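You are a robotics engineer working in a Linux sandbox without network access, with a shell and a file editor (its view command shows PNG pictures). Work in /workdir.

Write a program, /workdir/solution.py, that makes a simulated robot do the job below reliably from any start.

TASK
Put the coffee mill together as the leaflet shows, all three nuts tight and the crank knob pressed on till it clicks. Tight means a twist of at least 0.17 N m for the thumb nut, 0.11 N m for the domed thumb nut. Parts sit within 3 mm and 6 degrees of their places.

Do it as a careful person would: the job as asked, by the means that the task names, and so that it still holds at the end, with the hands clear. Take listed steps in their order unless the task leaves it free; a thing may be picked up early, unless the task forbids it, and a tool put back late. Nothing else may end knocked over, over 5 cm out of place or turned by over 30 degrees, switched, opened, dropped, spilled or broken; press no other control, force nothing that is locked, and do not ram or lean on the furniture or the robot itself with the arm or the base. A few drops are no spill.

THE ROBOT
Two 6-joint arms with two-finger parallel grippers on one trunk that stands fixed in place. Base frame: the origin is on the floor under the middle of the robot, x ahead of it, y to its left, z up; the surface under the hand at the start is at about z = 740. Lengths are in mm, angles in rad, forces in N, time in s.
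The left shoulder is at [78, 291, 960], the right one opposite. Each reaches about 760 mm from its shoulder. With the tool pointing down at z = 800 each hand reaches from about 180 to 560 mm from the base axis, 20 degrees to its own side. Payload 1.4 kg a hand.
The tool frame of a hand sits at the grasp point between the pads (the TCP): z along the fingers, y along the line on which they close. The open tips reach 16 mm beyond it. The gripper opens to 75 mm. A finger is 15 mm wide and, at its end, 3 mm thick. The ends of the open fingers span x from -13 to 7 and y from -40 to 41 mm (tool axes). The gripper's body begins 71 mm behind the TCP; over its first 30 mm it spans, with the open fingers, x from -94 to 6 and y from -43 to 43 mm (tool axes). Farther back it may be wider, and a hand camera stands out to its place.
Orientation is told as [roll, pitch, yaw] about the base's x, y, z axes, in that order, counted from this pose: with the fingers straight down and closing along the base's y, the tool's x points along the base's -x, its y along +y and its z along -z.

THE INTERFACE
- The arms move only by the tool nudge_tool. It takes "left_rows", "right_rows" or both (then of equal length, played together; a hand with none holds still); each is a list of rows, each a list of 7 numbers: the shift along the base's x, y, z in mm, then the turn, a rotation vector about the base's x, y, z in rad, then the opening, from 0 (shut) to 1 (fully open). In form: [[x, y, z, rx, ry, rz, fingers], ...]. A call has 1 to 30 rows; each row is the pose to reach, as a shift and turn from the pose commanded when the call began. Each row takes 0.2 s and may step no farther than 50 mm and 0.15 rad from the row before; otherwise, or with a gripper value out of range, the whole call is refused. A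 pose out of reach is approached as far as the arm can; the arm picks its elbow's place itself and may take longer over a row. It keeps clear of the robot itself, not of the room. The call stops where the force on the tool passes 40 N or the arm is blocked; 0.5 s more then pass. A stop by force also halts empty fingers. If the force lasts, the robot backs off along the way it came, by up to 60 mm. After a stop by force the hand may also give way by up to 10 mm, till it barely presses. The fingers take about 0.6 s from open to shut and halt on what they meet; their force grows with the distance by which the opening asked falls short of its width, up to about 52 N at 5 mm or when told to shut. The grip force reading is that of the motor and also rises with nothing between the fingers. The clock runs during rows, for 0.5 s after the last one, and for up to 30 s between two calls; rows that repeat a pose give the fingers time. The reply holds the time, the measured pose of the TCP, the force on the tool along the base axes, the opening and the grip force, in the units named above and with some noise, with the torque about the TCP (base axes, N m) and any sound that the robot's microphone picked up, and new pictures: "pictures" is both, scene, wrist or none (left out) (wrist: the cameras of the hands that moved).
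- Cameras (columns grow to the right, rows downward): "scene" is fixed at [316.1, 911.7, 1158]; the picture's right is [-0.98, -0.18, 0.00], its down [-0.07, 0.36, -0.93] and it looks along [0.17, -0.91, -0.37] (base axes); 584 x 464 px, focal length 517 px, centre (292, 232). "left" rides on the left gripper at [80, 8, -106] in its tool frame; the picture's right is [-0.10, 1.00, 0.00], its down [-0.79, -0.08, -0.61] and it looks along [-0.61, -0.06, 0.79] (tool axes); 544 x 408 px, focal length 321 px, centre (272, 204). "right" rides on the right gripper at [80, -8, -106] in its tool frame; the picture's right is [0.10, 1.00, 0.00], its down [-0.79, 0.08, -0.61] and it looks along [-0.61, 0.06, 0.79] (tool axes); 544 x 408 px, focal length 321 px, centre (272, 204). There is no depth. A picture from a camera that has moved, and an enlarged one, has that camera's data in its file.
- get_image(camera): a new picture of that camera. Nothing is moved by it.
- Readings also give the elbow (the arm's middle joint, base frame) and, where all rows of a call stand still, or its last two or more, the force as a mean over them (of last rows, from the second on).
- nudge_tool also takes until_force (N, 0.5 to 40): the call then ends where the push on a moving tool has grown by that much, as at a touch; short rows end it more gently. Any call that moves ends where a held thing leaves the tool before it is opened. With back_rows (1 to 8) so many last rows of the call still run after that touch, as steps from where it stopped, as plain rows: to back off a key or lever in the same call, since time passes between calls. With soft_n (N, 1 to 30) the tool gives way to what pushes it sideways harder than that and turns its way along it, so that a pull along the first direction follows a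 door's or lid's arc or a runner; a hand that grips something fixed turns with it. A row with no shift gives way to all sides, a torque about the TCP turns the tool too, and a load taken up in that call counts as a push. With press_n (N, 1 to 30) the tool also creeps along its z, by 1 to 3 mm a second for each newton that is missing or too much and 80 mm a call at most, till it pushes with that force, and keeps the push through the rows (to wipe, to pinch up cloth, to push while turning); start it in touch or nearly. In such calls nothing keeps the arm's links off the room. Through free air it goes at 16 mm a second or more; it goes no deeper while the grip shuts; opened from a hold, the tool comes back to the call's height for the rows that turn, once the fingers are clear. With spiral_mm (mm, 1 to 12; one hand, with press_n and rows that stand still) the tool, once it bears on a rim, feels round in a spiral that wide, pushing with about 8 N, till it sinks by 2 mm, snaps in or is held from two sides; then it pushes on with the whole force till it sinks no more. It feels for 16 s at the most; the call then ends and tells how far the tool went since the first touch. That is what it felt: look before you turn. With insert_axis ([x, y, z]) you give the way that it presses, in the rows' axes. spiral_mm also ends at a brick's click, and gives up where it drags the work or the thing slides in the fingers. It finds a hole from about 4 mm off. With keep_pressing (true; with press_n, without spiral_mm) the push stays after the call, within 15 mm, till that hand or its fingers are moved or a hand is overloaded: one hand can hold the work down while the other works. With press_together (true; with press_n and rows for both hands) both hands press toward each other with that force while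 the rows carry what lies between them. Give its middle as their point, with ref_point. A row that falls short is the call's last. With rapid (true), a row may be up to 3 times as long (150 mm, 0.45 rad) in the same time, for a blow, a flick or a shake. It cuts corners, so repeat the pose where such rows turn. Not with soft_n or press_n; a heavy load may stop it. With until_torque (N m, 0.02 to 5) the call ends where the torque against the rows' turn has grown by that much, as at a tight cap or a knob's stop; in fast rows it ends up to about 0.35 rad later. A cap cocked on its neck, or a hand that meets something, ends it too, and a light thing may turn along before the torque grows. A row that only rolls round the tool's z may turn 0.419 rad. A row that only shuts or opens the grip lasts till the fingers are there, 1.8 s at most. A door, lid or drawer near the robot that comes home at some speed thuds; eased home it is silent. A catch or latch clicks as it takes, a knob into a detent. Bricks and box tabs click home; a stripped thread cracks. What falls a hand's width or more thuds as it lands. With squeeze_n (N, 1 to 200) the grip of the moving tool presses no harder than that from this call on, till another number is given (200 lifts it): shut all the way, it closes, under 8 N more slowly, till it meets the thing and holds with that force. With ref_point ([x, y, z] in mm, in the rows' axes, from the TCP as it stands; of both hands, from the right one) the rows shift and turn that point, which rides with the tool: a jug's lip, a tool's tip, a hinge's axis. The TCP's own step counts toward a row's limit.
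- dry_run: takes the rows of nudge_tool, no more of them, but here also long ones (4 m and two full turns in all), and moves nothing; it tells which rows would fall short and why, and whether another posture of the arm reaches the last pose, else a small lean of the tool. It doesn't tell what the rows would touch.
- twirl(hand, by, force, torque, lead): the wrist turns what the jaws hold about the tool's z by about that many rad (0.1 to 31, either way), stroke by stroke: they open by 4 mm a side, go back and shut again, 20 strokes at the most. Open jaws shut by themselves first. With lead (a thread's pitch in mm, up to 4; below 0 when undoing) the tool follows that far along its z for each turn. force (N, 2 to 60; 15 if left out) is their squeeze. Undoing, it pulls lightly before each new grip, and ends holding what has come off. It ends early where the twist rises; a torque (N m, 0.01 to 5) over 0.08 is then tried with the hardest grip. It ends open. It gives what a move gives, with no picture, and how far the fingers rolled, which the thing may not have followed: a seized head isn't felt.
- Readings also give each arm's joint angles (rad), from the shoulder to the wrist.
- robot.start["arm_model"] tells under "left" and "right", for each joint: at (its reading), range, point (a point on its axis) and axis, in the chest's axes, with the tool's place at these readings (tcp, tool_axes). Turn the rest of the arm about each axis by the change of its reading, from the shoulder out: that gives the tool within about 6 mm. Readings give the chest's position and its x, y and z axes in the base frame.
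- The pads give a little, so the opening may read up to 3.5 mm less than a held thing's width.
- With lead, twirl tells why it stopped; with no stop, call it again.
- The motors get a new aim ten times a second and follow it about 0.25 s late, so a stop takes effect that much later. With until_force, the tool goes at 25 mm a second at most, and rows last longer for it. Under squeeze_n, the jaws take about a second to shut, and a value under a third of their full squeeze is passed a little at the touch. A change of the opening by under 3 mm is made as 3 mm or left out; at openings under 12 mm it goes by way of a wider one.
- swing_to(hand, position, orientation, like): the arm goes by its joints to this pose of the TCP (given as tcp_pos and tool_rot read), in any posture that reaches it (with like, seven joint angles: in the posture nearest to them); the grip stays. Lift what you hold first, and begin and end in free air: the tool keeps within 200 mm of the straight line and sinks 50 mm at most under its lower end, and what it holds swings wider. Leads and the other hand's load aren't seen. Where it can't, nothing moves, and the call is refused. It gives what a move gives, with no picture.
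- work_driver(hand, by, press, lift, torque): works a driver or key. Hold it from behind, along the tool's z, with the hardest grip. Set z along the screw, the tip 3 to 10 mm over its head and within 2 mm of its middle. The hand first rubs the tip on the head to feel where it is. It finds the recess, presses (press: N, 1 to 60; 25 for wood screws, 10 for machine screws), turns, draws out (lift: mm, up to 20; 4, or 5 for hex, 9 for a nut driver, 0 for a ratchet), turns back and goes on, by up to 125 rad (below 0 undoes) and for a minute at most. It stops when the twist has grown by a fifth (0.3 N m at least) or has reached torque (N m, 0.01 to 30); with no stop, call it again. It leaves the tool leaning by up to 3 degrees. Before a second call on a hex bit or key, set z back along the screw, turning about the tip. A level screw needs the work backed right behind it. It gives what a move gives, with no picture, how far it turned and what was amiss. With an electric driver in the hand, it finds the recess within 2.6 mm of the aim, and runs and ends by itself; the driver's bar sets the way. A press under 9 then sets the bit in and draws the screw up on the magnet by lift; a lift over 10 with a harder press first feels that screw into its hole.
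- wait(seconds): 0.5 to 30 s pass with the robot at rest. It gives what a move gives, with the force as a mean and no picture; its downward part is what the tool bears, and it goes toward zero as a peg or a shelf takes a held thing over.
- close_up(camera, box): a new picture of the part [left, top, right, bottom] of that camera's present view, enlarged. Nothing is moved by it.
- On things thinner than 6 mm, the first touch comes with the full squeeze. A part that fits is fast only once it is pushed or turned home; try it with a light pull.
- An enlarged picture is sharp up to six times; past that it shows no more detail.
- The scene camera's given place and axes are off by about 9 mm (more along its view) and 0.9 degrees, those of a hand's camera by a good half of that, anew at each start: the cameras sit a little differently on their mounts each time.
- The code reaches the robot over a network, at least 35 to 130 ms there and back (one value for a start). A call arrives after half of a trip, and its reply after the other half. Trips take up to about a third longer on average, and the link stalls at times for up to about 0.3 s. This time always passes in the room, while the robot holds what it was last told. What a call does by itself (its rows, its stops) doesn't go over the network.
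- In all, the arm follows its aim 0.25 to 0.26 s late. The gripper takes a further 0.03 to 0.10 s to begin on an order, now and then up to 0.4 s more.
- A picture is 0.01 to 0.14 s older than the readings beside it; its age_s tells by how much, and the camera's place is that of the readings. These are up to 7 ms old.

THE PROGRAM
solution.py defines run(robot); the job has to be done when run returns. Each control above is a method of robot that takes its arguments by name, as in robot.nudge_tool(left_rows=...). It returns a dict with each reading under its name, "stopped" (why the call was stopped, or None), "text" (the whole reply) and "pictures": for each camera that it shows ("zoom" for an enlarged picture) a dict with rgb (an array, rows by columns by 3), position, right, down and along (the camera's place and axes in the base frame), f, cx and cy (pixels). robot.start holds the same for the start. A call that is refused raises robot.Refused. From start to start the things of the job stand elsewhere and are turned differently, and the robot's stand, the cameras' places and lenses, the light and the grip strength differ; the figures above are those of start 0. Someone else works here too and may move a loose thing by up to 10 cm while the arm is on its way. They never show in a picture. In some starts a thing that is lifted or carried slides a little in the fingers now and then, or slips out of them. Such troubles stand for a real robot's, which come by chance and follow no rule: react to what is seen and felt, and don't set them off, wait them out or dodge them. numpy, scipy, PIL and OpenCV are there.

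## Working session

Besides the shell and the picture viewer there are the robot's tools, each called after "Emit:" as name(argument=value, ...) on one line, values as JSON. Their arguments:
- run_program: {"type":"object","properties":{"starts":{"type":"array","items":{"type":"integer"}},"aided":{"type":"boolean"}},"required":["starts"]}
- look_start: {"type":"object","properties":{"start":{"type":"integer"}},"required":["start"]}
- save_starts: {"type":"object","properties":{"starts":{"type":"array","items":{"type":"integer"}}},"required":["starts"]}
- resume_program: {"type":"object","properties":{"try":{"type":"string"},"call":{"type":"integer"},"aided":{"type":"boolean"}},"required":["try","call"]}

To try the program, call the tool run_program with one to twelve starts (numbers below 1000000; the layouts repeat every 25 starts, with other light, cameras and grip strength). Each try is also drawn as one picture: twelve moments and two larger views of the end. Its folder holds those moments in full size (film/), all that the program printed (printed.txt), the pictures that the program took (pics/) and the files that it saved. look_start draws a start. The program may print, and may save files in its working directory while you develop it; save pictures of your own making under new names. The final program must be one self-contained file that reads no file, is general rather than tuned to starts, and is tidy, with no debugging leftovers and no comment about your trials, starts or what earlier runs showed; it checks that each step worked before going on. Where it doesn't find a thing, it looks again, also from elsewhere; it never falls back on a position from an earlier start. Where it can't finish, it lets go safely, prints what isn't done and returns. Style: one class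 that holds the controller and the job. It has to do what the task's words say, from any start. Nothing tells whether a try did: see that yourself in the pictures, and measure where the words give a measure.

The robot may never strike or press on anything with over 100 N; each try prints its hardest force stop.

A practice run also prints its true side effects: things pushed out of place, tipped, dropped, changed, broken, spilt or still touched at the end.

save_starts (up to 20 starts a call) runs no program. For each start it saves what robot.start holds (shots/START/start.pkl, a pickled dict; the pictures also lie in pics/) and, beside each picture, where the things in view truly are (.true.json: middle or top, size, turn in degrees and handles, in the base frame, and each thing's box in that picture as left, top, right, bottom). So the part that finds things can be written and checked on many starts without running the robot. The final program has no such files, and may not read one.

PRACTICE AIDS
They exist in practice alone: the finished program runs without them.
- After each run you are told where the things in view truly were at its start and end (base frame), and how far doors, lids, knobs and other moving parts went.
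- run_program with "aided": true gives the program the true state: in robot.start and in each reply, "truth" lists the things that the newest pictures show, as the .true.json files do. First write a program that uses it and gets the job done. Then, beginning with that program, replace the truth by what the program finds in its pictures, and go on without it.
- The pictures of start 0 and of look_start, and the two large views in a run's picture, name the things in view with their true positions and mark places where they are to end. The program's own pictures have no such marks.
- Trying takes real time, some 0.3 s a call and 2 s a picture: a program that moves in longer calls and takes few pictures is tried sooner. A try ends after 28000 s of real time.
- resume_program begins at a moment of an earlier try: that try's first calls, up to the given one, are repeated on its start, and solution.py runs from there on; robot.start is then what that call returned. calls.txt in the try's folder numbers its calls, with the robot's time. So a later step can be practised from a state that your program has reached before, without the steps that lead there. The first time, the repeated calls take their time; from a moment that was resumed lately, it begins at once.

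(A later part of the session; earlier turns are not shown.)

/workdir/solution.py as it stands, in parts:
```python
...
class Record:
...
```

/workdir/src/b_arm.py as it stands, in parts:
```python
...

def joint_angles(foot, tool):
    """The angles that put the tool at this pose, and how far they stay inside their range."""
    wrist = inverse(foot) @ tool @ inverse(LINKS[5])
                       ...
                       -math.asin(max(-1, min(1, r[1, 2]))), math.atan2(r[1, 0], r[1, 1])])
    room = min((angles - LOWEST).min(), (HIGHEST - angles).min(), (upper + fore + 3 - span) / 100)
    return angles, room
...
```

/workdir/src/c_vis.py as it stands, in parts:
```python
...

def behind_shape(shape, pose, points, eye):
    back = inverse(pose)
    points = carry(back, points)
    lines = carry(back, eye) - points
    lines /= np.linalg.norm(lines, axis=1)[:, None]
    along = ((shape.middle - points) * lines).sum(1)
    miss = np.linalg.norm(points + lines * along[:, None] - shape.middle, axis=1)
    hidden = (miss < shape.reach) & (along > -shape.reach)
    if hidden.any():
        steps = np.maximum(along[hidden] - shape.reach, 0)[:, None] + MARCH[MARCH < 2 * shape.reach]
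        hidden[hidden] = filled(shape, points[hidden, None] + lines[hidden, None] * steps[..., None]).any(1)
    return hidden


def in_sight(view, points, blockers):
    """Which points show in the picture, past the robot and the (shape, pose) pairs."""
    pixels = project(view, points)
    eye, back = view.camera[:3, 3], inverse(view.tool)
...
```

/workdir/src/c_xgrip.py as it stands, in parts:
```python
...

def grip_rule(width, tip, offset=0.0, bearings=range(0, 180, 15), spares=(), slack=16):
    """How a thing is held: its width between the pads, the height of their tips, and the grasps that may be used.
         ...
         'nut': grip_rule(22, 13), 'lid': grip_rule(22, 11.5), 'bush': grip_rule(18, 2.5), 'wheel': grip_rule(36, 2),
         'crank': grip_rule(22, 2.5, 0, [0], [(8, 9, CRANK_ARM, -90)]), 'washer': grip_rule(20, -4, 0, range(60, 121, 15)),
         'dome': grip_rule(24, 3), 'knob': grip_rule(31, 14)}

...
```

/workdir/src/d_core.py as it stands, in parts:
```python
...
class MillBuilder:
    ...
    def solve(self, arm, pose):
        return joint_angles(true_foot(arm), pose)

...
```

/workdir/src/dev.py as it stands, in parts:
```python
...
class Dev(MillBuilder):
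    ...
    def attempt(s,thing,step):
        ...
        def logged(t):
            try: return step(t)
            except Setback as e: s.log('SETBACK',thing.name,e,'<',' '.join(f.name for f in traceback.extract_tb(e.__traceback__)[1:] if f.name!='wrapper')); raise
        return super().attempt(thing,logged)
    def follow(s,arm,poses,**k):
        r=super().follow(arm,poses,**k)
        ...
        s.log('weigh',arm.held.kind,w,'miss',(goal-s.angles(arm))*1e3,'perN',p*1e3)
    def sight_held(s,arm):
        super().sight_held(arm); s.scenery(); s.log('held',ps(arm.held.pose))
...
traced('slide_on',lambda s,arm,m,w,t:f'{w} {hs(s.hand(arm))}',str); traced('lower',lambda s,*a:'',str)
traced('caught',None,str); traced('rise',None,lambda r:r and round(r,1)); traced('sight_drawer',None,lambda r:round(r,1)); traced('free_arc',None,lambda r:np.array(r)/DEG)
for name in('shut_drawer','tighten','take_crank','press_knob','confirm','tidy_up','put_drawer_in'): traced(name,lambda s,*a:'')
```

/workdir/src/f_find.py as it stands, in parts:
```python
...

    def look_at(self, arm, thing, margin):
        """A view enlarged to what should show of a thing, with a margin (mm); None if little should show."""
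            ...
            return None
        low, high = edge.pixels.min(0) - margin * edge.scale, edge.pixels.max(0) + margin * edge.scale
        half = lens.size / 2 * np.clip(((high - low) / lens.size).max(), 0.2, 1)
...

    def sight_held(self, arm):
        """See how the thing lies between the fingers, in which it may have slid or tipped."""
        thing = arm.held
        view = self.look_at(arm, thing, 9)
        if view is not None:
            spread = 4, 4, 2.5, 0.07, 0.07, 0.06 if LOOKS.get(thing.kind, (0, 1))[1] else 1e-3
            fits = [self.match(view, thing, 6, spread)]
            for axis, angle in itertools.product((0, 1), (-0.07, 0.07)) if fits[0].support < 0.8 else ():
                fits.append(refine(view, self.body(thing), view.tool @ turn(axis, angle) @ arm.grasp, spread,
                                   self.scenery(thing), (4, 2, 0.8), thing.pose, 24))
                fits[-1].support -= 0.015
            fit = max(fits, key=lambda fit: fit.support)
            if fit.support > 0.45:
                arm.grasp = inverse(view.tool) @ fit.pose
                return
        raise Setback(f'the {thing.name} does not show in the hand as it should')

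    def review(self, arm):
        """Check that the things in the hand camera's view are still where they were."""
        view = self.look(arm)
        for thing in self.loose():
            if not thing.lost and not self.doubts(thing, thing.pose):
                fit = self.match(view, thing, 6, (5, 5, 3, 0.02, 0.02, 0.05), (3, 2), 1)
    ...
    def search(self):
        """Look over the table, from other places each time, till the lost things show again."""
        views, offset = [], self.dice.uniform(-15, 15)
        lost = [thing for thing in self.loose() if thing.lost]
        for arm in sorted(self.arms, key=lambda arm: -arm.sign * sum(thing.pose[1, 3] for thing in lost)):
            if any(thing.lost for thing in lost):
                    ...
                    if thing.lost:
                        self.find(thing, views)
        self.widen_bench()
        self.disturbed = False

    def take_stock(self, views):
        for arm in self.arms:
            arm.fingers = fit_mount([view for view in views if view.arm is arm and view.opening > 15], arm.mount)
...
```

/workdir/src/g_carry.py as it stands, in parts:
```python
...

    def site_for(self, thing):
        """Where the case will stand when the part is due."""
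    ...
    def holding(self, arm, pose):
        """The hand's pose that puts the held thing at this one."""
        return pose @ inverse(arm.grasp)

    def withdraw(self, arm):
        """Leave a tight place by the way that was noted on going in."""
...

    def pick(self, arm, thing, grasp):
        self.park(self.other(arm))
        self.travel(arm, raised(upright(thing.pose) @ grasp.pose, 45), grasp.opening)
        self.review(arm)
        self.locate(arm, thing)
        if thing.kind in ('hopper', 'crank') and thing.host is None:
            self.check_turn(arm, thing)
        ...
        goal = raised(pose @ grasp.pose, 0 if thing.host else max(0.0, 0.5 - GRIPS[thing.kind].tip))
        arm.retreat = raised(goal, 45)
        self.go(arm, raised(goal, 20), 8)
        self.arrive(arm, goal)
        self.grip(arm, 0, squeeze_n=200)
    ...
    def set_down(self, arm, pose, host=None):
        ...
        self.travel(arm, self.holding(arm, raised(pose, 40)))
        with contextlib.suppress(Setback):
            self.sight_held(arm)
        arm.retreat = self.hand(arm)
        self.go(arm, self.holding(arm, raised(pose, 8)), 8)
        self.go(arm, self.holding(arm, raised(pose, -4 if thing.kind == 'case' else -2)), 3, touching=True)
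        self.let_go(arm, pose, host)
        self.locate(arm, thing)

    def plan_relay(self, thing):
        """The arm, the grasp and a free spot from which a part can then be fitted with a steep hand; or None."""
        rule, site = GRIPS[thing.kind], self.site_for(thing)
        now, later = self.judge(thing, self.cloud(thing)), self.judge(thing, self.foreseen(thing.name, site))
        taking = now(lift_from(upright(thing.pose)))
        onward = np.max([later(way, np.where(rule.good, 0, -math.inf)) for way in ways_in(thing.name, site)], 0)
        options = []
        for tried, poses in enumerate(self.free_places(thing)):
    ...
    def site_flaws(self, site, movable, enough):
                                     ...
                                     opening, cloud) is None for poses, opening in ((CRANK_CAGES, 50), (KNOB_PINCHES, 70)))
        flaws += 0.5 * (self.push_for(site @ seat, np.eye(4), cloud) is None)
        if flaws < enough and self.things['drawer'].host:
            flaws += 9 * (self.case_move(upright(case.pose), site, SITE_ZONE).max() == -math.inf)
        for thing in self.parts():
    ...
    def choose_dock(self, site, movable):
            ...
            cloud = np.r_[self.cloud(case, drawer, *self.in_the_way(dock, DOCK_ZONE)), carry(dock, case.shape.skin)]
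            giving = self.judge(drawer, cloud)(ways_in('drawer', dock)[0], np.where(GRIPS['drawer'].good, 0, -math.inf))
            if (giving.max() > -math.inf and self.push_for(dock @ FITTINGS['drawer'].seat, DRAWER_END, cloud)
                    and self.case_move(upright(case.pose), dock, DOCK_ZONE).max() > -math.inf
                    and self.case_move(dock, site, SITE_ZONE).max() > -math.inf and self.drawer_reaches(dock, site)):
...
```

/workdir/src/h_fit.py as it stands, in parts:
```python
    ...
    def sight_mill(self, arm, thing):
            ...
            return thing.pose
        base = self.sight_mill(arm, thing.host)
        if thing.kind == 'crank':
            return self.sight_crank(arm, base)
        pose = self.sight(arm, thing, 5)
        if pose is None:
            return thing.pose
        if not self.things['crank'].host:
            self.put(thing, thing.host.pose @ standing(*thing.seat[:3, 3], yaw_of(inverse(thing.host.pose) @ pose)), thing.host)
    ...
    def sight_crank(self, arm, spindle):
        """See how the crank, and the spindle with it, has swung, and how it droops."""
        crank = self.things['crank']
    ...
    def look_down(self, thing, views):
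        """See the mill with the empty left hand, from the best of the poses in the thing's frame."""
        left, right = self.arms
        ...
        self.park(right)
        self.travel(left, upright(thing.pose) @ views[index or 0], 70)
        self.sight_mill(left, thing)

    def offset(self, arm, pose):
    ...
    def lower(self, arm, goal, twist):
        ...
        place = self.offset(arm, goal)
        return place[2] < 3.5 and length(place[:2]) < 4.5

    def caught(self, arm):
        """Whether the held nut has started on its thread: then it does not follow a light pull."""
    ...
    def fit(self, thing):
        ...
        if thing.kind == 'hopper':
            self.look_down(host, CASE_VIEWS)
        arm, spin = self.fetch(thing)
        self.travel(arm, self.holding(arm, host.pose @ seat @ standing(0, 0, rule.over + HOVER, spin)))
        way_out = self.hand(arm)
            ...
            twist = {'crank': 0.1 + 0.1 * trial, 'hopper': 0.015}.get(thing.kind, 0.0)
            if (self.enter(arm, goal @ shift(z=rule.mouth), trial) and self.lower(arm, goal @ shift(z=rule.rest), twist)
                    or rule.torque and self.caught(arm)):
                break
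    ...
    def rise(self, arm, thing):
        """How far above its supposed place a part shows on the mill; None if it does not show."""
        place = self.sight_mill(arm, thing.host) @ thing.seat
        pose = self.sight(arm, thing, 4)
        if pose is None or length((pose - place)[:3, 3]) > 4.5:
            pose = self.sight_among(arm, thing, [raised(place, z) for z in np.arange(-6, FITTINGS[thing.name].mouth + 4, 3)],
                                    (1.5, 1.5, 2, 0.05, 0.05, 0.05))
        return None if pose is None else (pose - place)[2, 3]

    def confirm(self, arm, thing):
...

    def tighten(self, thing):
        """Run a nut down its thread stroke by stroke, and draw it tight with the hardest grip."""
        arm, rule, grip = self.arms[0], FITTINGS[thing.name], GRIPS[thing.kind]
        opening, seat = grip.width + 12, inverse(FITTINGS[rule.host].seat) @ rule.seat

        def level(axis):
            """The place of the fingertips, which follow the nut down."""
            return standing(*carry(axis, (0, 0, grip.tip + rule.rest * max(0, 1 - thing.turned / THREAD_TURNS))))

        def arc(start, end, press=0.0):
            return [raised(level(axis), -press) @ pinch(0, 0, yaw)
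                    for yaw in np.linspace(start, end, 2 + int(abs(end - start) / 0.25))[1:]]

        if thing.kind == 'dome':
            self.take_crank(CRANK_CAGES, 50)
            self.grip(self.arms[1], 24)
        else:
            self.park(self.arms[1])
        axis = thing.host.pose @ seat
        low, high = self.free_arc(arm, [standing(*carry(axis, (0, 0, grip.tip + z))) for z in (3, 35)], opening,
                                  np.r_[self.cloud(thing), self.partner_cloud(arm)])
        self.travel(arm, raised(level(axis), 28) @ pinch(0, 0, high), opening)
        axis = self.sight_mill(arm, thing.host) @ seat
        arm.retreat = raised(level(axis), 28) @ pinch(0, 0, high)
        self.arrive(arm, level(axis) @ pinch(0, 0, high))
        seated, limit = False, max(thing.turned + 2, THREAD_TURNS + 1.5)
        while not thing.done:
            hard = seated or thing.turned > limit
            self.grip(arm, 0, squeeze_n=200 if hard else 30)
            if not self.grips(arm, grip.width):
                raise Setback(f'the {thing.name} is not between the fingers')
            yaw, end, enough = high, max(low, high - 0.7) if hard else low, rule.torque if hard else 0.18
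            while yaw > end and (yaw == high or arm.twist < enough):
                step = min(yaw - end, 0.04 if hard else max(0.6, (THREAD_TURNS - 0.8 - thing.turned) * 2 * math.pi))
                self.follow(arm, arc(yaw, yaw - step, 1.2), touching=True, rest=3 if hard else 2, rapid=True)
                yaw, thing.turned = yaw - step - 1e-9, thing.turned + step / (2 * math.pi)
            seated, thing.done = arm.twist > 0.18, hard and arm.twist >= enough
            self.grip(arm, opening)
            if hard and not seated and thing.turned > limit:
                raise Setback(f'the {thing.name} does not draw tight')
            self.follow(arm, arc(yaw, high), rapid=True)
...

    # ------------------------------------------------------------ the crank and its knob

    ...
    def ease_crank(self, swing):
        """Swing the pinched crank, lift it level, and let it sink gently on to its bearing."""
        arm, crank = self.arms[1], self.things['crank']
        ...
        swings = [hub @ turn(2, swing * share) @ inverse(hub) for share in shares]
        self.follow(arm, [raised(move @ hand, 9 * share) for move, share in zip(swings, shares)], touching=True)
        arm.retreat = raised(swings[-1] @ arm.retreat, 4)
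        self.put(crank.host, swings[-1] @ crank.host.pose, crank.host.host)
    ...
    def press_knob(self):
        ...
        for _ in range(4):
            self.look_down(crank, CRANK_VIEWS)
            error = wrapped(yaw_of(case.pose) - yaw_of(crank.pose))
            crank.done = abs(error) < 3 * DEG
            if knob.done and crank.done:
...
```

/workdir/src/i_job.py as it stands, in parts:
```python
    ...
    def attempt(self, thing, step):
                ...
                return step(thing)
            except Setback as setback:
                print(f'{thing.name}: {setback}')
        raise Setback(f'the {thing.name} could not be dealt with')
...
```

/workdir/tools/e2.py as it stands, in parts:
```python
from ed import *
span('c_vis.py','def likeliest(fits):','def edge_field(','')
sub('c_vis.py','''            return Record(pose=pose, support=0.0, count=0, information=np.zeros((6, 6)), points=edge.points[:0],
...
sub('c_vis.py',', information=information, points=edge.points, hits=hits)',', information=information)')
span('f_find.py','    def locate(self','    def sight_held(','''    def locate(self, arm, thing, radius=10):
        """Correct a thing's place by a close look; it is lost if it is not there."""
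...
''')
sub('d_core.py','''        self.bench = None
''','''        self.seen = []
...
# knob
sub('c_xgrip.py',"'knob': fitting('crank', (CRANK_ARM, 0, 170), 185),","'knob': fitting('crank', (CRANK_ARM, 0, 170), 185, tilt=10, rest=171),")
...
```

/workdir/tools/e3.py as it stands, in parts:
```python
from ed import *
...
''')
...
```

```bash
cd /workdir/tools; python - <<'E'
from ed import *
# joint limits on the readings
sub('b_arm.py','''def joint_angles(foot, tool):
    """The angles that put the tool at this pose, and how far they stay inside their range."""''','''def joint_angles(foot, tool, zeros=0.0):
    """The angles that put the tool at this pose, and how far their readings stay inside the range."""''')
sub('b_arm.py',"room = min((angles - LOWEST).min(), (HIGHEST - angles).min(), (upper + fore + 3 - span) / 100)",
 "room = min((angles - zeros - LOWEST).min(), (HIGHEST + zeros - angles).min(), (upper + fore + 3 - span) / 100)")
sub('d_core.py',"return joint_angles(true_foot(arm), pose)","return joint_angles(true_foot(arm), pose, arm.calibration[5:11])")
# crank grasps
span('c_xgrip.py','def grip_rule','GRIPS = ','''def grip_rule(width, tip, offset=0.0, bearings=range(0, 180, 15), spares=(), slack=16, flips=(0, math.pi)):
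    """How a thing is held: its width between the pads, the height of their tips, and the grasps that may be used.

    The spares are further places to take it by; only the steep grasps at the others are good for fitting it.
    """
    places = ([(width, tip, offset, bearing, flip, 0) for bearing in bearings for flip in flips]
              + [(*spare, flip, 6) for spare in spares for flip in (0, math.pi)])
    grasps = [Record(pose=turn(2, bearing * DEG) @ pinch(offset, tip, flip, pitch * DEG), width=width,
                     opening=width + slack, handicap=handicap + extra)
              for pitch, handicap in PITCH_HANDICAPS.items() for width, tip, offset, bearing, flip, extra in places]
    return Record(width=width, tip=tip, grasps=grasps, good=np.array([grasp.handicap < 5 for grasp in grasps]))


''')
sub('c_xgrip.py',"""'crank': grip_rule(22, 2.5, 0, [0], [(8, 9, CRANK_ARM, -90)]), 'washer': grip_rule(20, -4, 0, range(60, 121, 15)),
         'dome'""","""'crank': grip_rule(22, 2.5, 0, [0], [(22, 2.5, 0, 0), (8, 9, CRANK_ARM, -90)], flips=[0]),
         'washer': grip_rule(20, -4, 0, range(60, 121, 15)), 'dome'""")
sub('g_carry.py',"""        flaws += 0.5 * (self.push_for(site @ seat, np.eye(4), cloud) is None)
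""","""        flaws += 0.5 * (self.push_for(site @ seat, np.eye(4), cloud) is None)
        flaws += self.giving(self.things['crank'], site, cloud).max() == -math.inf
""")
sub('g_carry.py',"""    def site_for(self, thing):""",'''    def giving(self, thing, site, cloud):
        """The ratings for fitting a part, by one of its good grasps, to a case at the site."""
        judge, good = self.judge(thing, cloud), np.where(GRIPS[thing.kind].good, 0, -math.inf)
        return np.max([judge(way, good) for way in ways_in(thing.name, site)], 0)

    def site_for(self, thing):''')
sub('g_carry.py',"""        now, later = self.judge(thing, self.cloud(thing)), self.judge(thing, self.foreseen(thing.name, site))
        taking = now(lift_from(upright(thing.pose)))
        onward = np.max([later(way, np.where(rule.good, 0, -math.inf)) for way in ways_in(thing.name, site)], 0)
""","""        cloud = self.foreseen(thing.name, site)
        now, later = self.judge(thing, self.cloud(thing)), self.judge(thing, cloud)
        taking, onward = now(lift_from(upright(thing.pose))), self.giving(thing, site, cloud)
""")
sub('g_carry.py',"""            giving = self.judge(drawer, cloud)(ways_in('drawer', dock)[0], np.where(GRIPS['drawer'].good, 0, -math.inf))
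            if (giving.max() > -math.inf and self.push_for(dock @ FITTINGS['drawer'].seat, DRAWER_END, cloud)
""","""            if (self.giving(drawer, dock, cloud).max() > -math.inf
                    and self.push_for(dock @ FITTINGS['drawer'].seat, DRAWER_END, cloud)
""")
# held things
span('f_find.py','    def sight_held','    def review','''    def sight_held(self, arm):
        """See how the thing lies between the fingers, in which it may have slid or tipped."""
        thing = arm.held
        body, others = self.body(thing), self.scenery(thing)
        tip = 0.015 if thing.kind == 'spindle' else 0.07
        spread = 4, 4, 2.5, tip, tip, 0.06 if thing.kind in ('case', 'drawer', 'spindle', 'hopper', 'crank') else 1e-3
        view = self.look_at(arm, thing, 9)
        fits = [(self.match(view, thing, 6, spread), 0.0)] if view else []
        if view and fits[0][0].support < 0.8:
            fits += [(refine(view, body, view.tool @ turn(axis, angle) @ arm.grasp, spread, others, (4, 2, 0.8),
                             thing.pose, 24), 0.015) for axis in (0, 1) for angle in (-tip, tip)]
        if all(fit.support < 0.55 for fit, _ in fits):
            view = self.look_at(arm, thing, 35)
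            fits += [(refine(view, body, raised(view.tool @ turn(1, angle) @ arm.grasp, -drop), spread, others,
                             (4, 2, 0.8), starts=24), 0.1)
                     for drop in range(0, 37, 4) for angle in (-0.15, 0, 0.15) if view]
        fits = [(fit.support - handicap, fit.pose) for fit, handicap in fits if fit.support - handicap > 0.45]
        if not fits:
            raise Setback(f'the {thing.name} does not show in the hand as it should')
        arm.grasp = inverse(self.hand(arm)) @ max(fits, key=lambda fit: fit[0])[1]

''')
sub('f_find.py',"""        self.park(self.other(arm))
        views = []
""","""        with contextlib.suppress(Setback):
            self.park(self.other(arm))
        views = []
""")
sub('f_find.py',"""        lost = [thing for thing in self.loose() if thing.lost]
""","""        lost = [thing for thing in self.loose() if thing.lost and thing.kind in LOOKS]
""")
sub('f_find.py',"""                        self.find(thing, views)
        self.widen_bench()
""","""                        self.find(thing, views)
        for name, seat in ON_THE_BLOCK.items():
            if self.things[name].lost:
                self.put(self.things[name], self.things['block'].pose @ seat, self.things['block'])
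        self.widen_bench()
""")
sub('f_find.py','''"""Look over the table, from other places each time, till the lost things show again."""''','''"""Look over the table, from other places each time, for the lost things; else they may be on their block."""''')
sub('g_carry.py',"""        self.go(arm, self.holding(arm, raised(pose, 8)), 8)
        self.go(arm, self.holding(arm, raised(pose, -4 if thing.kind == 'case' else -2)), 3, touching=True)
""","""        if thing.kind != 'spindle':
            self.go(arm, self.holding(arm, raised(pose, 8)), 8)
            self.go(arm, self.holding(arm, raised(pose, -4 if thing.kind == 'case' else -2)), 3, touching=True)
        elif not self.lower(arm, pose, 0.0):
            raise Setback('the spindle does not go back into its block')
""")
sub('h_fit.py',"return place[2] < 3.5 and length(place[:2]) < 4.5","return place[2] < (9 if arm.held.kind == 'spindle' else 3.5) and length(place[:2]) < 4.5")
sub('h_fit.py',"""    def caught(self, arm):""",'''    def unshifted(self, arm):
        """Whether a part that has been lowered over its peg still lies in the fingers as it did."""
        if arm.held.kind in ('ring', 'spindle', 'hopper'):
            return True
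        pose = self.sight(arm, arm.held, 4, (2, 2, 2, 0.04, 0.04, 0.04))
        return pose is not None and length((pose - arm.held.pose)[:3, 3]) < 5

    def caught(self, arm):''')
sub('h_fit.py',"""self.lower(arm, goal @ shift(z=rule.rest), twist)
                    or rule.torque""","""self.lower(arm, goal @ shift(z=rule.rest), twist)
                    and (trial == 0 or self.unshifted(arm)) or rule.torque""")
# crank that does not show
sub('h_fit.py',"""        if thing.kind == 'crank':
            return self.sight_crank(arm, base)
""","""        if thing.kind == 'crank':
            pose = self.sight_crank(arm, base)
            if pose is None:
                raise Setback('the crank does not show')
            return pose
""")
sub('h_fit.py',"""                return pose
        raise Setback('the crank does not show')
""","""                return pose
""")
sub('h_fit.py','"""See how the crank, and the spindle with it, has swung, and how it droops."""','"""The crank\'s pose, or None: see how it has swung, with the spindle, and how it droops."""')
sub('h_fit.py','''"""See the mill with the empty left hand, from the best of the poses in the thing's frame."""''','''"""Bring the empty left hand over the mill, to the best of the poses in the thing's frame."""''')
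sub('h_fit.py',"""views[index or 0], 70)
        self.sight_mill(left, thing)
""","""views[index or 0], 70)
""")
sub('h_fit.py',"""            self.look_down(host, CASE_VIEWS)
""","""            self.look_down(host, CASE_VIEWS)
            self.locate(self.arms[0], host)
""")
sub('h_fit.py',"""            self.look_down(crank, CRANK_VIEWS)
""","""            self.look_down(crank, CRANK_VIEWS)
            self.sight_mill(left, crank)
""")
sub('h_fit.py',"""        place = self.sight_mill(arm, thing.host) @ thing.seat
        pose = self.sight(arm, thing, 4)
""","""        base = self.sight_mill(arm, thing.host)
        place = base @ thing.seat
        pose = self.sight(arm, thing, 4)
""")
sub('h_fit.py',"""        return None if pose is None else (pose - place)[2, 3]
""","""        if pose is None and thing.kind == 'crank':
            pose = self.sight_crank(arm, base)
        return None if pose is None else (pose - place)[2, 3]
""")
# tighten
span('h_fit.py','    def tighten','    # ------------------------------------------------------------ the crank and its knob','''    def tighten(self, thing):
        """Screw a nut tight with the left hand; for the domed one, the right hand keeps the crank from turning."""
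        (left, right), rule, grip = self.arms, FITTINGS[thing.name], GRIPS[thing.kind]
        opening, seat = grip.width + 12, inverse(FITTINGS[rule.host].seat) @ rule.seat
        if thing.kind == 'dome':
            self.take_crank(CRANK_CAGES, 50)
            self.grip(right, 31)
        else:
            self.park(right)
        axis = thing.host.pose @ seat
        low, high = self.free_arc(left, [standing(*carry(axis, (0, 0, grip.tip + z))) for z in (3, 35)], opening,
                                  np.r_[self.cloud(thing), self.partner_cloud(left)])
        self.travel(left, raised(self.on_nut(thing, axis, high), 28), opening)
        axis = self.sight_mill(left, thing.host) @ seat
        try:
            self.arrive(left, self.on_nut(thing, axis, high))
            self.run_down(left, thing, axis, low, high)
        finally:
            left.retreat = raised(self.hand(left), 28)
        self.put(thing, thing.host.pose @ seat, thing.host)
        self.withdraw(left)
        if thing.kind == 'dome':
            self.grip(right, 50)
            self.withdraw(right)
        self.confirm(left, thing)

    def on_nut(self, thing, axis, yaw):
        """The hand's pose on a nut, which sinks as it is turned."""
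        height = GRIPS[thing.kind].tip + FITTINGS[thing.name].rest * max(0, 1 - thing.turned / THREAD_TURNS)
        return standing(*carry(axis, (0, 0, height))) @ pinch(0, 0, yaw)

    def run_down(self, arm, thing, axis, low, high):
        """Run a nut down its thread by strokes between two yaws, and draw it tight with the hardest grip."""
        def arc(start, end, press=0.0):
            return [raised(self.on_nut(thing, axis, yaw), -press)
                    for yaw in np.linspace(start, end, 2 + int(abs(end - start) / 0.25))[1:]]

        width, opening, torque = GRIPS[thing.kind].width, arm.asked, FITTINGS[thing.name].torque
        seated, limit = False, max(thing.turned + 2, THREAD_TURNS + 1.5)
        while not thing.done:
            hard = seated or thing.turned > limit
            self.grip(arm, 0, squeeze_n=200 if hard else 30)
            if not self.grips(arm, width):
                raise Setback(f'the {thing.name} is not between the fingers')
            yaw, end, enough = high, max(low, high - 0.7) if hard else low, torque if hard else 0.18
            while yaw > end and (yaw == high or arm.twist < enough):
                step = min(yaw - end, 0.04 if hard else max(0.6, (THREAD_TURNS - 0.8 - thing.turned) * 2 * math.pi))
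                self.follow(arm, arc(yaw, yaw - step, 1.2), touching=True, rest=3 if hard else 2, rapid=True)
                yaw, thing.turned = yaw - step - 1e-9, thing.turned + step / (2 * math.pi)
            seated, thing.done = arm.twist > 0.18, hard and arm.twist >= enough
            self.grip(arm, opening)
            if hard and not seated and thing.turned > limit:
                raise Setback(f'the {thing.name} does not draw tight')
            self.follow(arm, arc(yaw, high), rapid=True)

''')
sub('h_fit.py','"""Swing the pinched crank, lift it level, and let it sink gently on to its bearing."""','"""Swing the pinched crank, raise it and the spindle upright, and let it sink gently on to its bearing."""')
sub('h_fit.py',"""        self.follow(arm, [raised(move @ hand, 9 * share) for move, share in zip(swings, shares)], touching=True)
""","""        lift = upright(crank.pose)[:3, :3] @ (-4, 0, 9)
        self.follow(arm, [move @ shift(*lift * share) @ hand for move, share in zip(swings, shares)], touching=True)
""")
sub('i_job.py',"""            except Setback as setback:
                print(f'{thing.name}: {setback}')""","""            except (Setback, ValueError) as setback:
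                print(f'{thing.name}: {setback}')""")
sub('i_job.py',"""        except Setback as setback:
            print(f'Giving up: {setback}.')""","""        except Exception as trouble:
            print(f'Giving up: {trouble}.')""")
sub('dev.py',"""if f.name!='wrapper')); raise
""","""if f.name!='wrapper')); raise
            except Exception: s.log('CRASH',traceback.format_exc()); raise
""")
sub('dev.py',"traced('caught',None,str);","traced('caught',None,str); traced('unshifted',None,str);")
E
cd /workdir; tools/b.sh exp/full.py; python -m pyflakes solution.py 2>/dev/null | head; python -c "import solution"; cd tools; (OMP_NUM_THREADS=1 python dry.py 0 1 2 3 4 > /tmp/d1.txt 2>&1 &) ; OMP_NUM_THREADS=1 python dry.py 5 6 7 8 9 > /tmp/d2.txt 2>&1; sleep 20; cut -c1-200 /tmp/d1.txt /tmp/d2.txt
```

```text
Traceback (most recent call last):
  File "/workdir/tools/dry.py", line 92, in <module>
    s=setup(n); s.log('case',ps(s.things['case'].pose)); b=io.StringIO()
  File "/workdir/tools/dry.py", line 78, in setup
    s,views,T,pegs=loadsv(n,cls); d=pickle.load(open(f'/workdir/viz/cal{n}.pkl','rb')); s.lines=[]; s.c0=time.process_time()
                   ~~~~~~^^^^^^^
  File "/workdir/tools/sv.py", line 9, in loadsv
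    d=pickle.load(open(sorted(glob.glob(f'/workdir/runs/*_start{n}/survey.pkl'))[-1],'rb'))
                       ~~~~~~~~~~~~~~~~~~~~~~~~~~~~~~~~~~~~~~~~~~~~~~~~~~~~~~~~~^^^^
IndexError: list index out of range
Traceback (most recent call last):
  File "/workdir/tools/dry.py", line 92, in <module>
    s=setup(n); s.log('case',ps(s.things['case'].pose)); b=io.StringIO()
  File "/workdir/tools/dry.py", line 78, in setup
    s,views,T,pegs=loadsv(n,cls); d=pickle.load(open(f'/workdir/viz/cal{n}.pkl','rb')); s.lines=[]; s.c0=time.process_time()
                   ~~~~~~^^^^^^^
  File "/workdir/tools/sv.py", line 9, in loadsv
    d=pickle.load(open(sorted(glob.glob(f'/workdir/runs/*_start{n}/survey.pkl'))[-1],'rb'))
                       ~~~~~~~~~~~~~~~~~~~~~~~~~~~~~~~~~~~~~~~~~~~~~~~~~~~~~~~~~^^^^
IndexError: list index out of range
```

```bash
cd /workdir; cat tools/dry.py | cut -c1-260; cat tools/sv.py | cut -c1-240; ls viz/cal*.pkl | tr '\n' ' '
```

```text
"""offline kinematic dry run: dry.py [-v] starts"""
from sv import *
import io,contextlib
V='-v' in sys.argv
class Dry(MillBuilder):
    t=0; depth=0
    def log(s,*a):
        s.lines.append(f'[{s.t:.0f}s c{time.process_time()-s.c0:.0f}]'+' '*s.depth+' '.join(map(str,a)))
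        if V: print(s.lines[-1],file=sys.stderr)
    def call(s,control,**a):
        s.t+=.15
        if control!='nudge_tool': return {}
        arm=s.arms['right_rows' in a]; rows=a[arm.side+'_rows']; s.t+=.5+.2*len(rows); op=rows[-1][6]*75; r={'stopped':None,'text':''}
        if abs(op-arm.asked)>1:
            s.t+=.6; arm.opening=op
            if op==0 and a.get('squeeze_n'):
                s.t+=.5; arm.opening=s.w-1 if arm.side=='left' or s.cur.kind!='knob' or s.cur.host is None else 40
                r['heard']='snap'
        return r
    def drive(s,arm,path,opening=None,touching=False,rest=1,**o):
        r=super().drive(arm,path,opening,True,rest,**o); arm.push=np.zeros(6); arm.readings=path[-1]-arm.calibration[5:11]; arm.aim=arm.readings.copy()
        if o.get('rapid') and touching:
            arm.twist=.05+max(0,s.cur.turned-6.2)*8 ; arm.twist=min(arm.twist,.25 if not s.hard else .4)
        return r
    def grip(s,arm,opening,**o):
        s.hard=o.get('squeeze_n')==200; return super().grip(arm,opening,**o)
    def shows(s,arm,thing):
        lens=make_view(s.robot.start['pictures'][arm.side],s.hand(arm)@camera_mount(arm),s.hand(arm),arm.opening); o=s.scenery(thing)
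        return len(outline(lens,s.body(thing),thing.pose,o,spacing=2).pixels)
    def sight(s,arm,thing,radius=10,spread=None):
        n=s.shows(arm,thing); s.t+=.2
        if n<40: s.log('POORVIEW',thing.name,n,arm.side,hs(s.hand(arm)))
        return thing.pose if n>=10 else None
    def sight_among(s,arm,thing,poses,spread):
        return s.sight(arm,thing)
    def sight_held(s,arm):
        n=s.shows(arm,arm.held); s.t+=.2
        if n<25: s.log('POORVIEW held',arm.held.name,n)
    def check_turn(s,arm,thing): pass
    def review(s,arm): s.t+=.2
    def travel(s,arm,goal,opening=None,**o):
        try: return super().travel(arm,goal,opening,**o)
        except Setback:
            from t9 import why
            w=arm.opening if arm.held else max(opening or 0,arm.opening); cloud=np.r_[s.cloud(*[arm.held] if arm.held else []),s.partner_cloud(arm)]; tree=cKDTree(cloud)
            f=lambda p:(why(s,arm,p,w,cloud).round(),round(s.load_clearance(arm,p,tree)))
            s.log('NOWAY from',hs(s.hand(arm)),*f(s.hand(arm)),'to',hs(goal),*f(goal))
            if V:
                R=[]
                for path in s.routes(arm,s.angles(arm),s.solve(arm,goal)[0]):
                    P=[s.hand(arm,a) for a in path]; P=[p for p in P if min(length((p-goal)[:3,3]),length((p-P[0])[:3,3]))>60] or P
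                    g=[min(s.clearance(arm,p,w,cloud),s.load_clearance(arm,p,tree)) for p in P]; R.append((min(g),len(R),P[np.argmin(g)]))
                g,i,p=max(R,key=lambda r:r[0]); s.log(' best',round(g),i,hs(p),*f(p))
            raise
    def search(s):
        for t in s.things.values(): t.lost=False
        s.disturbed=False
    def survey(s): s.t=60
    def pick(s,arm,t,g): s.cur=t; s.w=g.width; s.log('pick',arm.side,t.name,hs(t.pose@g.pose)); super().pick(arm,t,g)
    def attempt(s,thing,step):
        s.log('=====',thing.name); s.cur=thing
        def logged(t):
            try: return step(t)
            except Setback as e: s.nset=getattr(s,'nset',0)+1; assert s.nset<5,'too many'; s.log('SETBACK',thing.name,e,'<',' '.join(f.name for f in traceback.extract_tb(e.__traceback__)[1:] if f.name!='wrapper')); raise
        return super().attempt(thing,logged)
def tr(name,show=None,result=None):
    def wrapper(s,*a,**k):
        if show: s.log(name,show(s,*a,**k))
        s.depth+=1
        try: r=getattr(MillBuilder,name)(s,*a,**k)
        finally: s.depth-=1
        if result: s.log(name,'->',result(r))
        return r
    setattr(Dry,name,wrapper)
tr('set_down',lambda s,arm,p,h=None:ps(p)); tr('let_go',lambda s,arm,*a:hs(s.hand(arm))); tr('relay',lambda s,t:t.name)
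tr('choose_site',None,ps); tr('choose_dock',None,ps); tr('free_arc',None,lambda r:np.array(r)/DEG); tr('slide_on',lambda s,*a:'')
def setup(n,cls=Dry):
    s,views,T,pegs=loadsv(n,cls); d=pickle.load(open(f'/workdir/viz/cal{n}.pkl','rb')); s.lines=[]; s.c0=time.process_time()
    s.things=d['things']
    for t in s.things.values(): t.fitted=False
    for a,c in zip(s.arms,d['cal']): a.calibration=c; a.aim=a.readings.copy(); a.asked=a.opening
    for t in s.loose():
        t.shape=SHAPES[t.kind]
        k={'first nut':'nut','second nut':'nut2'}.get(t.name,t.name)
        if k in T: s.put(t,d['M']@T[k])
        t.lost=False
    o=np.concatenate([carry(t.pose,t.shape.outline) for t in s.loose()])
    s.bench,s.back=ConvexHull(o[:,:2]).equations,o[:,0].max()+10
    return s
if __name__=='__main__':
  for n in [int(a) for a in sys.argv[1:] if a!='-v']:
    s=setup(n); s.log('case',ps(s.things['case'].pose)); b=io.StringIO()
    try:
        with contextlib.redirect_stdout(b): s.build()
    except Exception: s.log('CRASH',traceback.format_exc()[-900:] if getattr(s,'nset',0)<5 else 'too many')
    open(f'/workdir/viz/dry{n}.txt','w').write('\n'.join(s.lines))
    c=lambda k:sum(k in l for l in s.lines)
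    print(n,f'{s.t:.0f}s cpu{time.process_time()-s.c0:.0f}','relays',c('relay'),'casemoves',c(' case ('),'setbacks',c('SETBACK'),'poor',c('POORVIEW'),'crash',c('CRASH'),b.getvalue().split('\n')[-2:][0][:70],flush=True)
"""offline survey data"""
import sys,glob,pickle,json,time
sys.path.insert(0,'/workdir/tools')
open('/workdir/viz/all.py','w').write(''.join(open(f).read() for f in sorted(glob.glob('/workdir/src/[a-z]_*.py'))+['/workdir/src/dev.py']))
exec(compile(open('/workdir/viz/all.py').read(),'/workdir/viz/all.py','exec'))
from mont import mont
TN['spindle block']='block'
def loadsv(n,cls=None):
    d=pickle.load(open(sorted(glob.glob(f'/workdir/runs/*_start{n}/survey.pkl'))[-1],'rb'))
    for p in list(d['start']['pictures'].values())+[l['pic'] for l in d['log']]: p['rgb']=cv2.imdecode(p['rgb'],1)
    s=(cls or MillBuilder)(Record(start=d['start'])); views=[]
    for l in d['log']:
        a=s.arms[l['side']=='right']; a.push=l['push']; a.opening=l['opening']; views.append(s.look(a,picture=l['pic']))
    T={}
    for t in d['truth']:
        k=TN.get(t['name'])
        if k=='nut' and k in T and length(T[k][:2,3]-t['centre'][:2])>8: k='nut2'
        if k and k not in T: T[k]=tpose(t)
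    if 'spindle' in T: T['block']=standing(*T['spindle'][:2,3],740,yaw_of(T['spindle']))
    pegs=[t['centre'] for t in d['truth'] if t['name']=='bamboo peg']
    return s,views,T,pegs
viz/cal100.pkl viz/cal101.pkl viz/cal102.pkl viz/cal103.pkl viz/cal104.pkl viz/cal105.pkl viz/cal106.pkl viz/cal107.pkl viz/cal108.pkl viz/cal109.pkl viz/cal110.pkl viz/cal111.pkl viz/cal112.pkl viz/cal113.pkl viz/cal114.pkl viz/cal115.pkl viz/cal116.pkl viz/cal117.pkl viz/cal118.pkl viz/cal119.pkl viz/cal120.pkl viz/cal121.pkl viz/cal122.pkl viz/cal123.pkl 
```

```bash
cd /workdir/tools; (OMP_NUM_THREADS=1 timeout 560 python dry.py $(seq 100 111) > /tmp/d1.txt 2>&1 &) ; OMP_NUM_THREADS=1 timeout 560 python dry.py $(seq 112 123) > /tmp/d2.txt 2>&1; sleep 10; cut -c1-200 /tmp/d1.txt /tmp/d2.txt
```

```text
100 1332s cpu75 relays 3 casemoves 2 setbacks 0 poor 0 crash 0 The coffee mill is put together.
101 1559s cpu83 relays 6 casemoves 2 setbacks 0 poor 1 crash 0 The coffee mill is put together.
102 1371s cpu57 relays 4 casemoves 2 setbacks 0 poor 0 crash 0 The coffee mill is put together.
103 1309s cpu61 relays 3 casemoves 2 setbacks 0 poor 0 crash 0 The coffee mill is put together.
104 1502s cpu75 relays 7 casemoves 2 setbacks 2 poor 4 crash 0 The coffee mill is put together.
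105 1296s cpu71 relays 4 casemoves 1 setbacks 0 poor 0 crash 0 The coffee mill is put together.
106 1279s cpu55 relays 1 casemoves 1 setbacks 0 poor 0 crash 0 The coffee mill is put together.
112 1294s cpu47 relays 2 casemoves 2 setbacks 0 poor 0 crash 0 The coffee mill is put together.
113 1331s cpu58 relays 3 casemoves 2 setbacks 0 poor 0 crash 0 The coffee mill is put together.
114 1259s cpu38 relays 0 casemoves 1 setbacks 0 poor 0 crash 0 The coffee mill is put together.
115 1281s cpu55 relays 2 casemoves 1 setbacks 0 poor 0 crash 0 The coffee mill is put together.
116 1464s cpu83 relays 5 casemoves 2 setbacks 0 poor 0 crash 0 The coffee mill is put together.
117 1272s cpu36 relays 1 casemoves 2 setbacks 0 poor 0 crash 0 The coffee mill is put together.
118 1355s cpu37 relays 1 casemoves 2 setbacks 0 poor 0 crash 0 The coffee mill is put together.
119 1327s cpu49 relays 3 casemoves 2 setbacks 0 poor 0 crash 0 The coffee mill is put together.
120 1438s cpu141 relays 10 casemoves 2 setbacks 3 poor 5 crash 0 The coffee mill is put together.
```

```bash
cd /workdir/tools; grep -h 'SETBACK\|POOR\|NOWAY\|=====\|relay' ../viz/dry104.txt | cut -c1-170 | head -34; echo; grep -h 'SETBACK\|POOR\|NOWAY\|=====\|relay\|choose' ../viz/dry120.txt | cut -c1-170 | head -50; cat > t34.py <<'E'
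from vw import *
run='046_start115'; L=logged(run); s=ck(run,150); s.log=lambda *a:None
sp=s.things['spindle']; a=s.arms[0]
l0=[l for l in L if l.n==153][0]; l=[l for l in L if l.n==159][0]
v=viewof(s,run,159,'l',9.0); a.held=sp; a.grasp=inverse(s.hand(a))@standing(543.5,-2,799.8,-68.3*DEG)
s.look_at=lambda *x:v
import types
s.match=types.MethodType(MillBuilder.match,s)
t=time.process_time(); MillBuilder.sight_held(s,a); print(ps(s.hand(a)@a.grasp),time.process_time()-t)
E
OMP_NUM_THREADS=1 python t34.py
```

```text
[60s c0]===== drawer
[60s c7]relay lid
[87s c9]relay wheel
[199s c13]===== case
[199s c18]relay second nut
[265s c29]===== ring
[265s c30]relay ring
[337s c32]===== spindle
[370s c33]===== hopper
[415s c35]===== first nut
[612s c38]===== second nut
[839s c41]===== lid
[879s c43]===== bush
[879s c43]relay bush
[938s c47]===== wheel
[970s c49]===== crank
[970s c49]relay crank
[1051s c54]===== washer
[1090s c56]===== dome
[1090s c56]relay dome
[1173s c69]POORVIEW crank 0 right (331,8,905 y92 p84)
[1173s c69]POORVIEW crank 0 right (331,8,905 y92 p84)
[1173s c69]SETBACK dome the crank does not show < finish_part tighten take_crank sight_mill
[1193s c70]POORVIEW crank 0 right (331,8,905 y92 p84)
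[1193s c70]POORVIEW crank 0 right (331,8,905 y92 p84)
[1193s c70]SETBACK dome the crank does not show < finish_part tighten take_crank sight_mill
[1393s c72]===== knob

[60s c0]===== drawer
[60s c4]choose_site -> (356.0,86.0,740.0 y-86.0 t0.0,0.0)
[60s c10]choose_dock -> (394.6,81.8,740.0 y-105.0 t0.0,0.0)
[60s c10]relay second nut
[68s c21] POORVIEW second nut 0 left (475,128,815 y6 p13)
[68s c21]SETBACK drawer the second nut is not where it was < finish_drawer put_drawer_in dock_case stand_case relay pick pick locate
[68s c26]choose_site -> (356.0,86.0,740.0 y-86.0 t0.0,0.0)
[68s c34]choose_dock -> (376.0,66.0,740.0 y-105.0 t0.0,0.0)
[68s c34]relay second nut
[70s c47] POORVIEW second nut 0 left (475,128,815 y6 p13)
[70s c47]SETBACK drawer the second nut is not where it was < finish_drawer put_drawer_in dock_case stand_case relay pick pick locate
[70s c50]choose_site -> (356.0,74.0,740.0 y-86.0 t0.0,0.0)
[70s c55]choose_dock -> (414.6,61.8,740.0 y-105.0 t0.0,0.0)
[70s c55]relay second nut
[73s c66] POORVIEW second nut 0 left (475,129,815 y-9 p13)
[73s c66]SETBACK drawer the second nut is not where it was < finish_drawer put_drawer_in dock_case stand_case relay pick pick locate
[73s c70]choose_site -> (344.0,74.0,740.0 y-94.0 t0.0,0.0)
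[73s c73]choose_dock -> (384.0,74.0,740.0 y-60.0 t0.0,0.0)
[97s c74]relay drawer
[196s c77]===== case
[196s c82]choose_site -> (356.0,86.0,740.0 y-86.0 t0.0,0.0)
[232s c87]===== ring
[275s c88]===== spindle
[314s c89]===== hopper
[366s c91]===== first nut
[561s c94]===== second nut
[842s c98]===== lid
[883s c100]===== bush
[883s c100]relay bush
[955s c105]===== wheel
[993s c106]===== crank
[1042s c109]===== washer
[1078s c111]===== dome
[1078s c111]relay dome
[1317s c133]===== knob
[1317s c133]relay knob
[1328s c135] POORVIEW knob 39 right (213,-195,815 y36 p20)
[1348s c135]  POORVIEW knob 39 right (244,-60,813 y-0 p20)
(538.1,1.0,780.7 y-66.3 t-0.5,0.3) 1.79066392
```

```bash
cd /workdir/tools; grep -A14 '===== crank' ../viz/dry104.txt | cut -c1-170; grep -A12 '===== dome' ../viz/dry104.txt | cut -c1-170; grep 'choose_site' ../viz/dry104.txt
```

```text
[970s c49]===== crank
[970s c49]relay crank
[970s c51] pick left crank (231,329,758 y49 p0)
[984s c52] set_down (251.3,248.1,740.0 y75.0 t0.0,0.0)
[997s c52]  let_go (251,247,756 y-105 p0)
[1002s c52]pick left crank (252,249,758 y75 p0)
[1030s c53]slide_on 
[1046s c53]let_go (368,133,920 y-118 p0)
[1051s c54]===== washer
[1051s c54]pick left washer (314,-92,786 y26 p13)
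[1073s c55]slide_on 
[1085s c55]let_go (368,138,933 y-28 p13)
[1090s c56]===== dome
[1090s c56]relay dome
[1090s c66] pick right dome (574,-199,760 y66 p25)
[1090s c56]===== dome
[1090s c56]relay dome
[1090s c66] pick right dome (574,-199,760 y66 p25)
[1108s c66] set_down (262.0,-24.0,740.0 y180.0 t0.0,0.0)
[1118s c66]  let_go (261,-27,758 y60 p25)
[1122s c67]pick left dome (261,-22,760 y-60 p13)
[1147s c67]slide_on 
[1159s c67]let_go (368,138,940 y-28 p13)
[1173s c69]POORVIEW crank 0 right (331,8,905 y92 p84)
[1173s c69]POORVIEW crank 0 right (331,8,905 y92 p84)
[1173s c69]SETBACK dome the crank does not show < finish_part tighten take_crank sight_mill
[1193s c70]POORVIEW crank 0 right (331,8,905 y92 p84)
[1193s c70]POORVIEW crank 0 right (331,8,905 y92 p84)
[60s c4]choose_site -> (368.0,146.0,740.0 y-134.0 t0.0,0.0)
[199s c16]choose_site -> (368.0,134.0,740.0 y-118.0 t0.0,0.0)
```

```bash
cd /workdir/tools; python - <<'E'
from ed import *
span('c_vis.py','def behind_shape','def in_sight','''def behind_shape(shape, pose, points, eye):
    back = inverse(pose)
    points = carry(back, points)
    lines = carry(back, eye) - points
    ranges = np.linalg.norm(lines, axis=1)
    lines /= ranges[:, None]
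    along = ((shape.middle - points) * lines).sum(1)
    miss = np.linalg.norm(points + lines * along[:, None] - shape.middle, axis=1)
    hidden = (miss < shape.reach) & (along > -shape.reach)
    if hidden.any():
        steps = np.maximum(along[hidden] - shape.reach, 0)[:, None] + MARCH[MARCH < 2 * shape.reach]
        steps = np.minimum(steps, ranges[hidden, None])
        hidden[hidden] = filled(shape, points[hidden, None] + lines[hidden, None] * steps[..., None]).any(1)
    return hidden


''')
span('f_find.py','    def look_at','        low, high = edge.pixels','''    def showing(self, arm, thing, hand, opening):
        """The camera's view, and the edge points of a thing that it would show, with the hand at a pose."""
        lens = make_view(self.robot.start['pictures'][arm.side], hand @ camera_mount(arm), hand, opening)
        others = self.scenery(thing)
        return lens, outline(lens, self.body(thing), thing.pose, others, spacing=2)

    def look_at(self, arm, thing, margin):
        """A view enlarged to what should show of a thing, with a margin (mm); None if little should show."""
        lens, edge = self.showing(arm, thing, self.hand(arm), arm.opening)
        if len(edge.pixels) < 10:
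            return None
''')
sub('g_carry.py','''    def pick(self, arm, thing, grasp):
        self.park(self.other(arm))
        self.travel(arm, raised(upright(thing.pose) @ grasp.pose, 45), grasp.opening)
        self.review(arm)
        self.locate(arm, thing)
''','''    def vantage(self, arm, thing, hover, opening):
        """The hand's pose over a thing, turned about it as far as is needed for the camera to see it."""
        middle, cloud = standing(*thing.pose[:3, 3]), self.cloud()
        for angle, height in itertools.product((0, 30, -30, 60, -60, 90, -90, 135, -135, 180), (0, 50)):
            pose = raised(middle @ turn(2, angle * DEG) @ inverse(middle) @ hover, height)
            if ((angle == height == 0 or self.ease(arm, pose, opening, cloud) > -math.inf)
                    and len(self.showing(arm, thing, pose, opening)[1].pixels) > 35):
                return pose
        return hover

    def pick(self, arm, thing, grasp):
        hover = raised(upright(thing.pose) @ grasp.pose, 45)
        vantage = self.vantage(arm, thing, hover, grasp.opening)
        self.park(self.other(arm))
        self.travel(arm, vantage, grasp.opening)
        self.review(arm)
        self.locate(arm, thing)
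''')
sub('g_carry.py','''        arm.retreat = raised(goal, 45)
        self.go(arm, raised(goal, 20), 8)
''','''        if not np.allclose(vantage, hover):
            self.travel(arm, raised(goal, 45))
        arm.retreat = raised(goal, 45)
        self.go(arm, raised(goal, 20), 8)
''')
sub('g_carry.py','''        self.let_go(arm, pose, host)
        self.locate(arm, thing)
''','''        self.let_go(arm, pose, host)
        if len(self.showing(arm, thing, self.hand(arm), arm.opening)[1].pixels) > 35:
            self.locate(arm, thing)
''')
E
(OMP_NUM_THREADS=1 timeout 560 python dry.py 104 107 108 109 110 111 > /tmp/d1.txt 2>&1 &) ; OMP_NUM_THREADS=1 timeout 560 python dry.py $(seq 120 123) > /tmp/d2.txt 2>&1; sleep 45; cut -c1-200 /tmp/d1.txt /tmp/d2.txt
```

```text
Traceback (most recent call last):
  File "/workdir/tools/dry.py", line 2, in <module>
    from sv import *
  File "/workdir/tools/sv.py", line 7, in <module>
    TN['spindle block']='block'
    ^^
NameError: name 'TN' is not defined
120 303s cpu57 relays 2 casemoves 1 setbacks 4 poor 0 crash 0 Not done: case, drawer, ring, spindle, hopper, first nut, second nut, 
121 1280s cpu72 relays 3 casemoves 1 setbacks 0 poor 0 crash 0 The coffee mill is put together.
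122 1496s cpu68 relays 5 casemoves 2 setbacks 2 poor 0 crash 0 The coffee mill is put together.
123 1283s cpu53 relays 1 casemoves 1 setbacks 0 poor 0 crash 0 The coffee mill is put together.
```

```bash
cd /workdir/tools; (OMP_NUM_THREADS=1 timeout 500 python dry.py 104 107 108 109 110 111 > /tmp/d1.txt 2>&1 &) ; cut -c1-200 ../viz/dry120.txt | head -40; grep 'SETBACK\|NOWAY' ../viz/dry122.txt | cut -c1-220
```

```text
[0s c0]case (374.6,81.8,740.0 y-87.3 t0.0,0.0)
[60s c0]===== drawer
[60s c5]choose_site -> (356.0,86.0,740.0 y-86.0 t0.0,0.0)
[60s c13]choose_dock -> (394.6,81.8,740.0 y-105.0 t0.0,0.0)
[60s c13]relay second nut
[60s c27] pick left second nut (475,128,770 y6 p13)
[79s c27] set_down (334.0,324.0,740.0 y-105.0 t0.0,0.0)
[86s c27]  let_go (332,324,768 y-0 p13)
[91s c27]pick left case (371,125,838 y3 p13)
[104s c27]set_down (394.6,81.8,740.0 y-105.0 t0.0,0.0)
[110s c28] let_go (404,124,834 y-15 p13)
[115s c28]relay drawer
[115s c29] pick left drawer (245,85,786 y-77 p13)
[128s c29] set_down (226.0,72.2,740.0 y180.0 t0.0,0.0)
[133s c29]  let_go (253,74,784 y-90 p13)
[138s c29]pick left drawer (227,109,788 y-0 p0)
[158s c30]SETBACK drawer the left hand cannot reach its goal < finish_drawer put_drawer_in go
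[161s c30]set_down (226.0,72.2,740.0 y180.0 t0.0,0.0)
[169s c30] let_go (227,109,786 y-0 p0)
[173s c34]choose_site -> (356.0,86.0,740.0 y-86.0 t0.0,0.0)
[173s c36]choose_dock -> (394.6,81.8,740.0 y-105.0 t0.0,0.0)
[173s c36]pick left drawer (227,109,788 y-0 p0)
[189s c37]SETBACK drawer the left hand cannot reach its goal < finish_drawer put_drawer_in go
[192s c37]set_down (226.0,72.2,740.0 y180.0 t0.0,0.0)
[200s c37] let_go (227,109,786 y-0 p0)
[205s c41]choose_site -> (344.0,74.0,740.0 y-94.0 t0.0,0.0)
[205s c43]choose_dock -> (394.6,81.8,740.0 y-105.0 t0.0,0.0)
[205s c43]pick left drawer (227,109,788 y-0 p0)
[221s c44]SETBACK drawer the left hand cannot reach its goal < finish_drawer put_drawer_in go
[223s c44]set_down (226.0,72.2,740.0 y180.0 t0.0,0.0)
[231s c44] let_go (227,109,786 y-0 p0)
[236s c48]choose_site -> (356.0,86.0,740.0 y-86.0 t0.0,0.0)
[236s c50]choose_dock -> (394.6,81.8,740.0 y-105.0 t0.0,0.0)
[236s c50]pick left drawer (227,109,788 y-0 p0)
[252s c50]SETBACK drawer the left hand cannot reach its goal < finish_drawer put_drawer_in go
[254s c50]set_down (226.0,72.2,740.0 y180.0 t0.0,0.0)
[263s c50] let_go (227,109,786 y-0 p0)
[267s c54]choose_site -> (356.0,86.0,740.0 y-86.0 t0.0,0.0)
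[267s c56]choose_dock -> (394.6,81.8,740.0 y-105.0 t0.0,0.0)
[267s c56]pick left drawer (227,109,788 y-0 p0)
[1073s c60]NOWAY from (383,143,976 y-117 p0) [  9. 213. 321.  24. 272. 252.] 24 to (488,5,805 y-15 p25) [ 62. 264. 180.   7.  95.  79.] 24
[1073s c60]SETBACK dome no clear way for the left hand < finish_part fit fetch pick pick travel travel
[1073s c61]NOWAY from (383,143,976 y-117 p0) [  9. 213. 321.  24. 272. 252.] 24 to (488,5,805 y-15 p25) [ 62. 264. 180.   7.  95.  79.] 24
[1073s c61]SETBACK dome no clear way for the left hand < finish_part fit fetch pick pick travel travel
```

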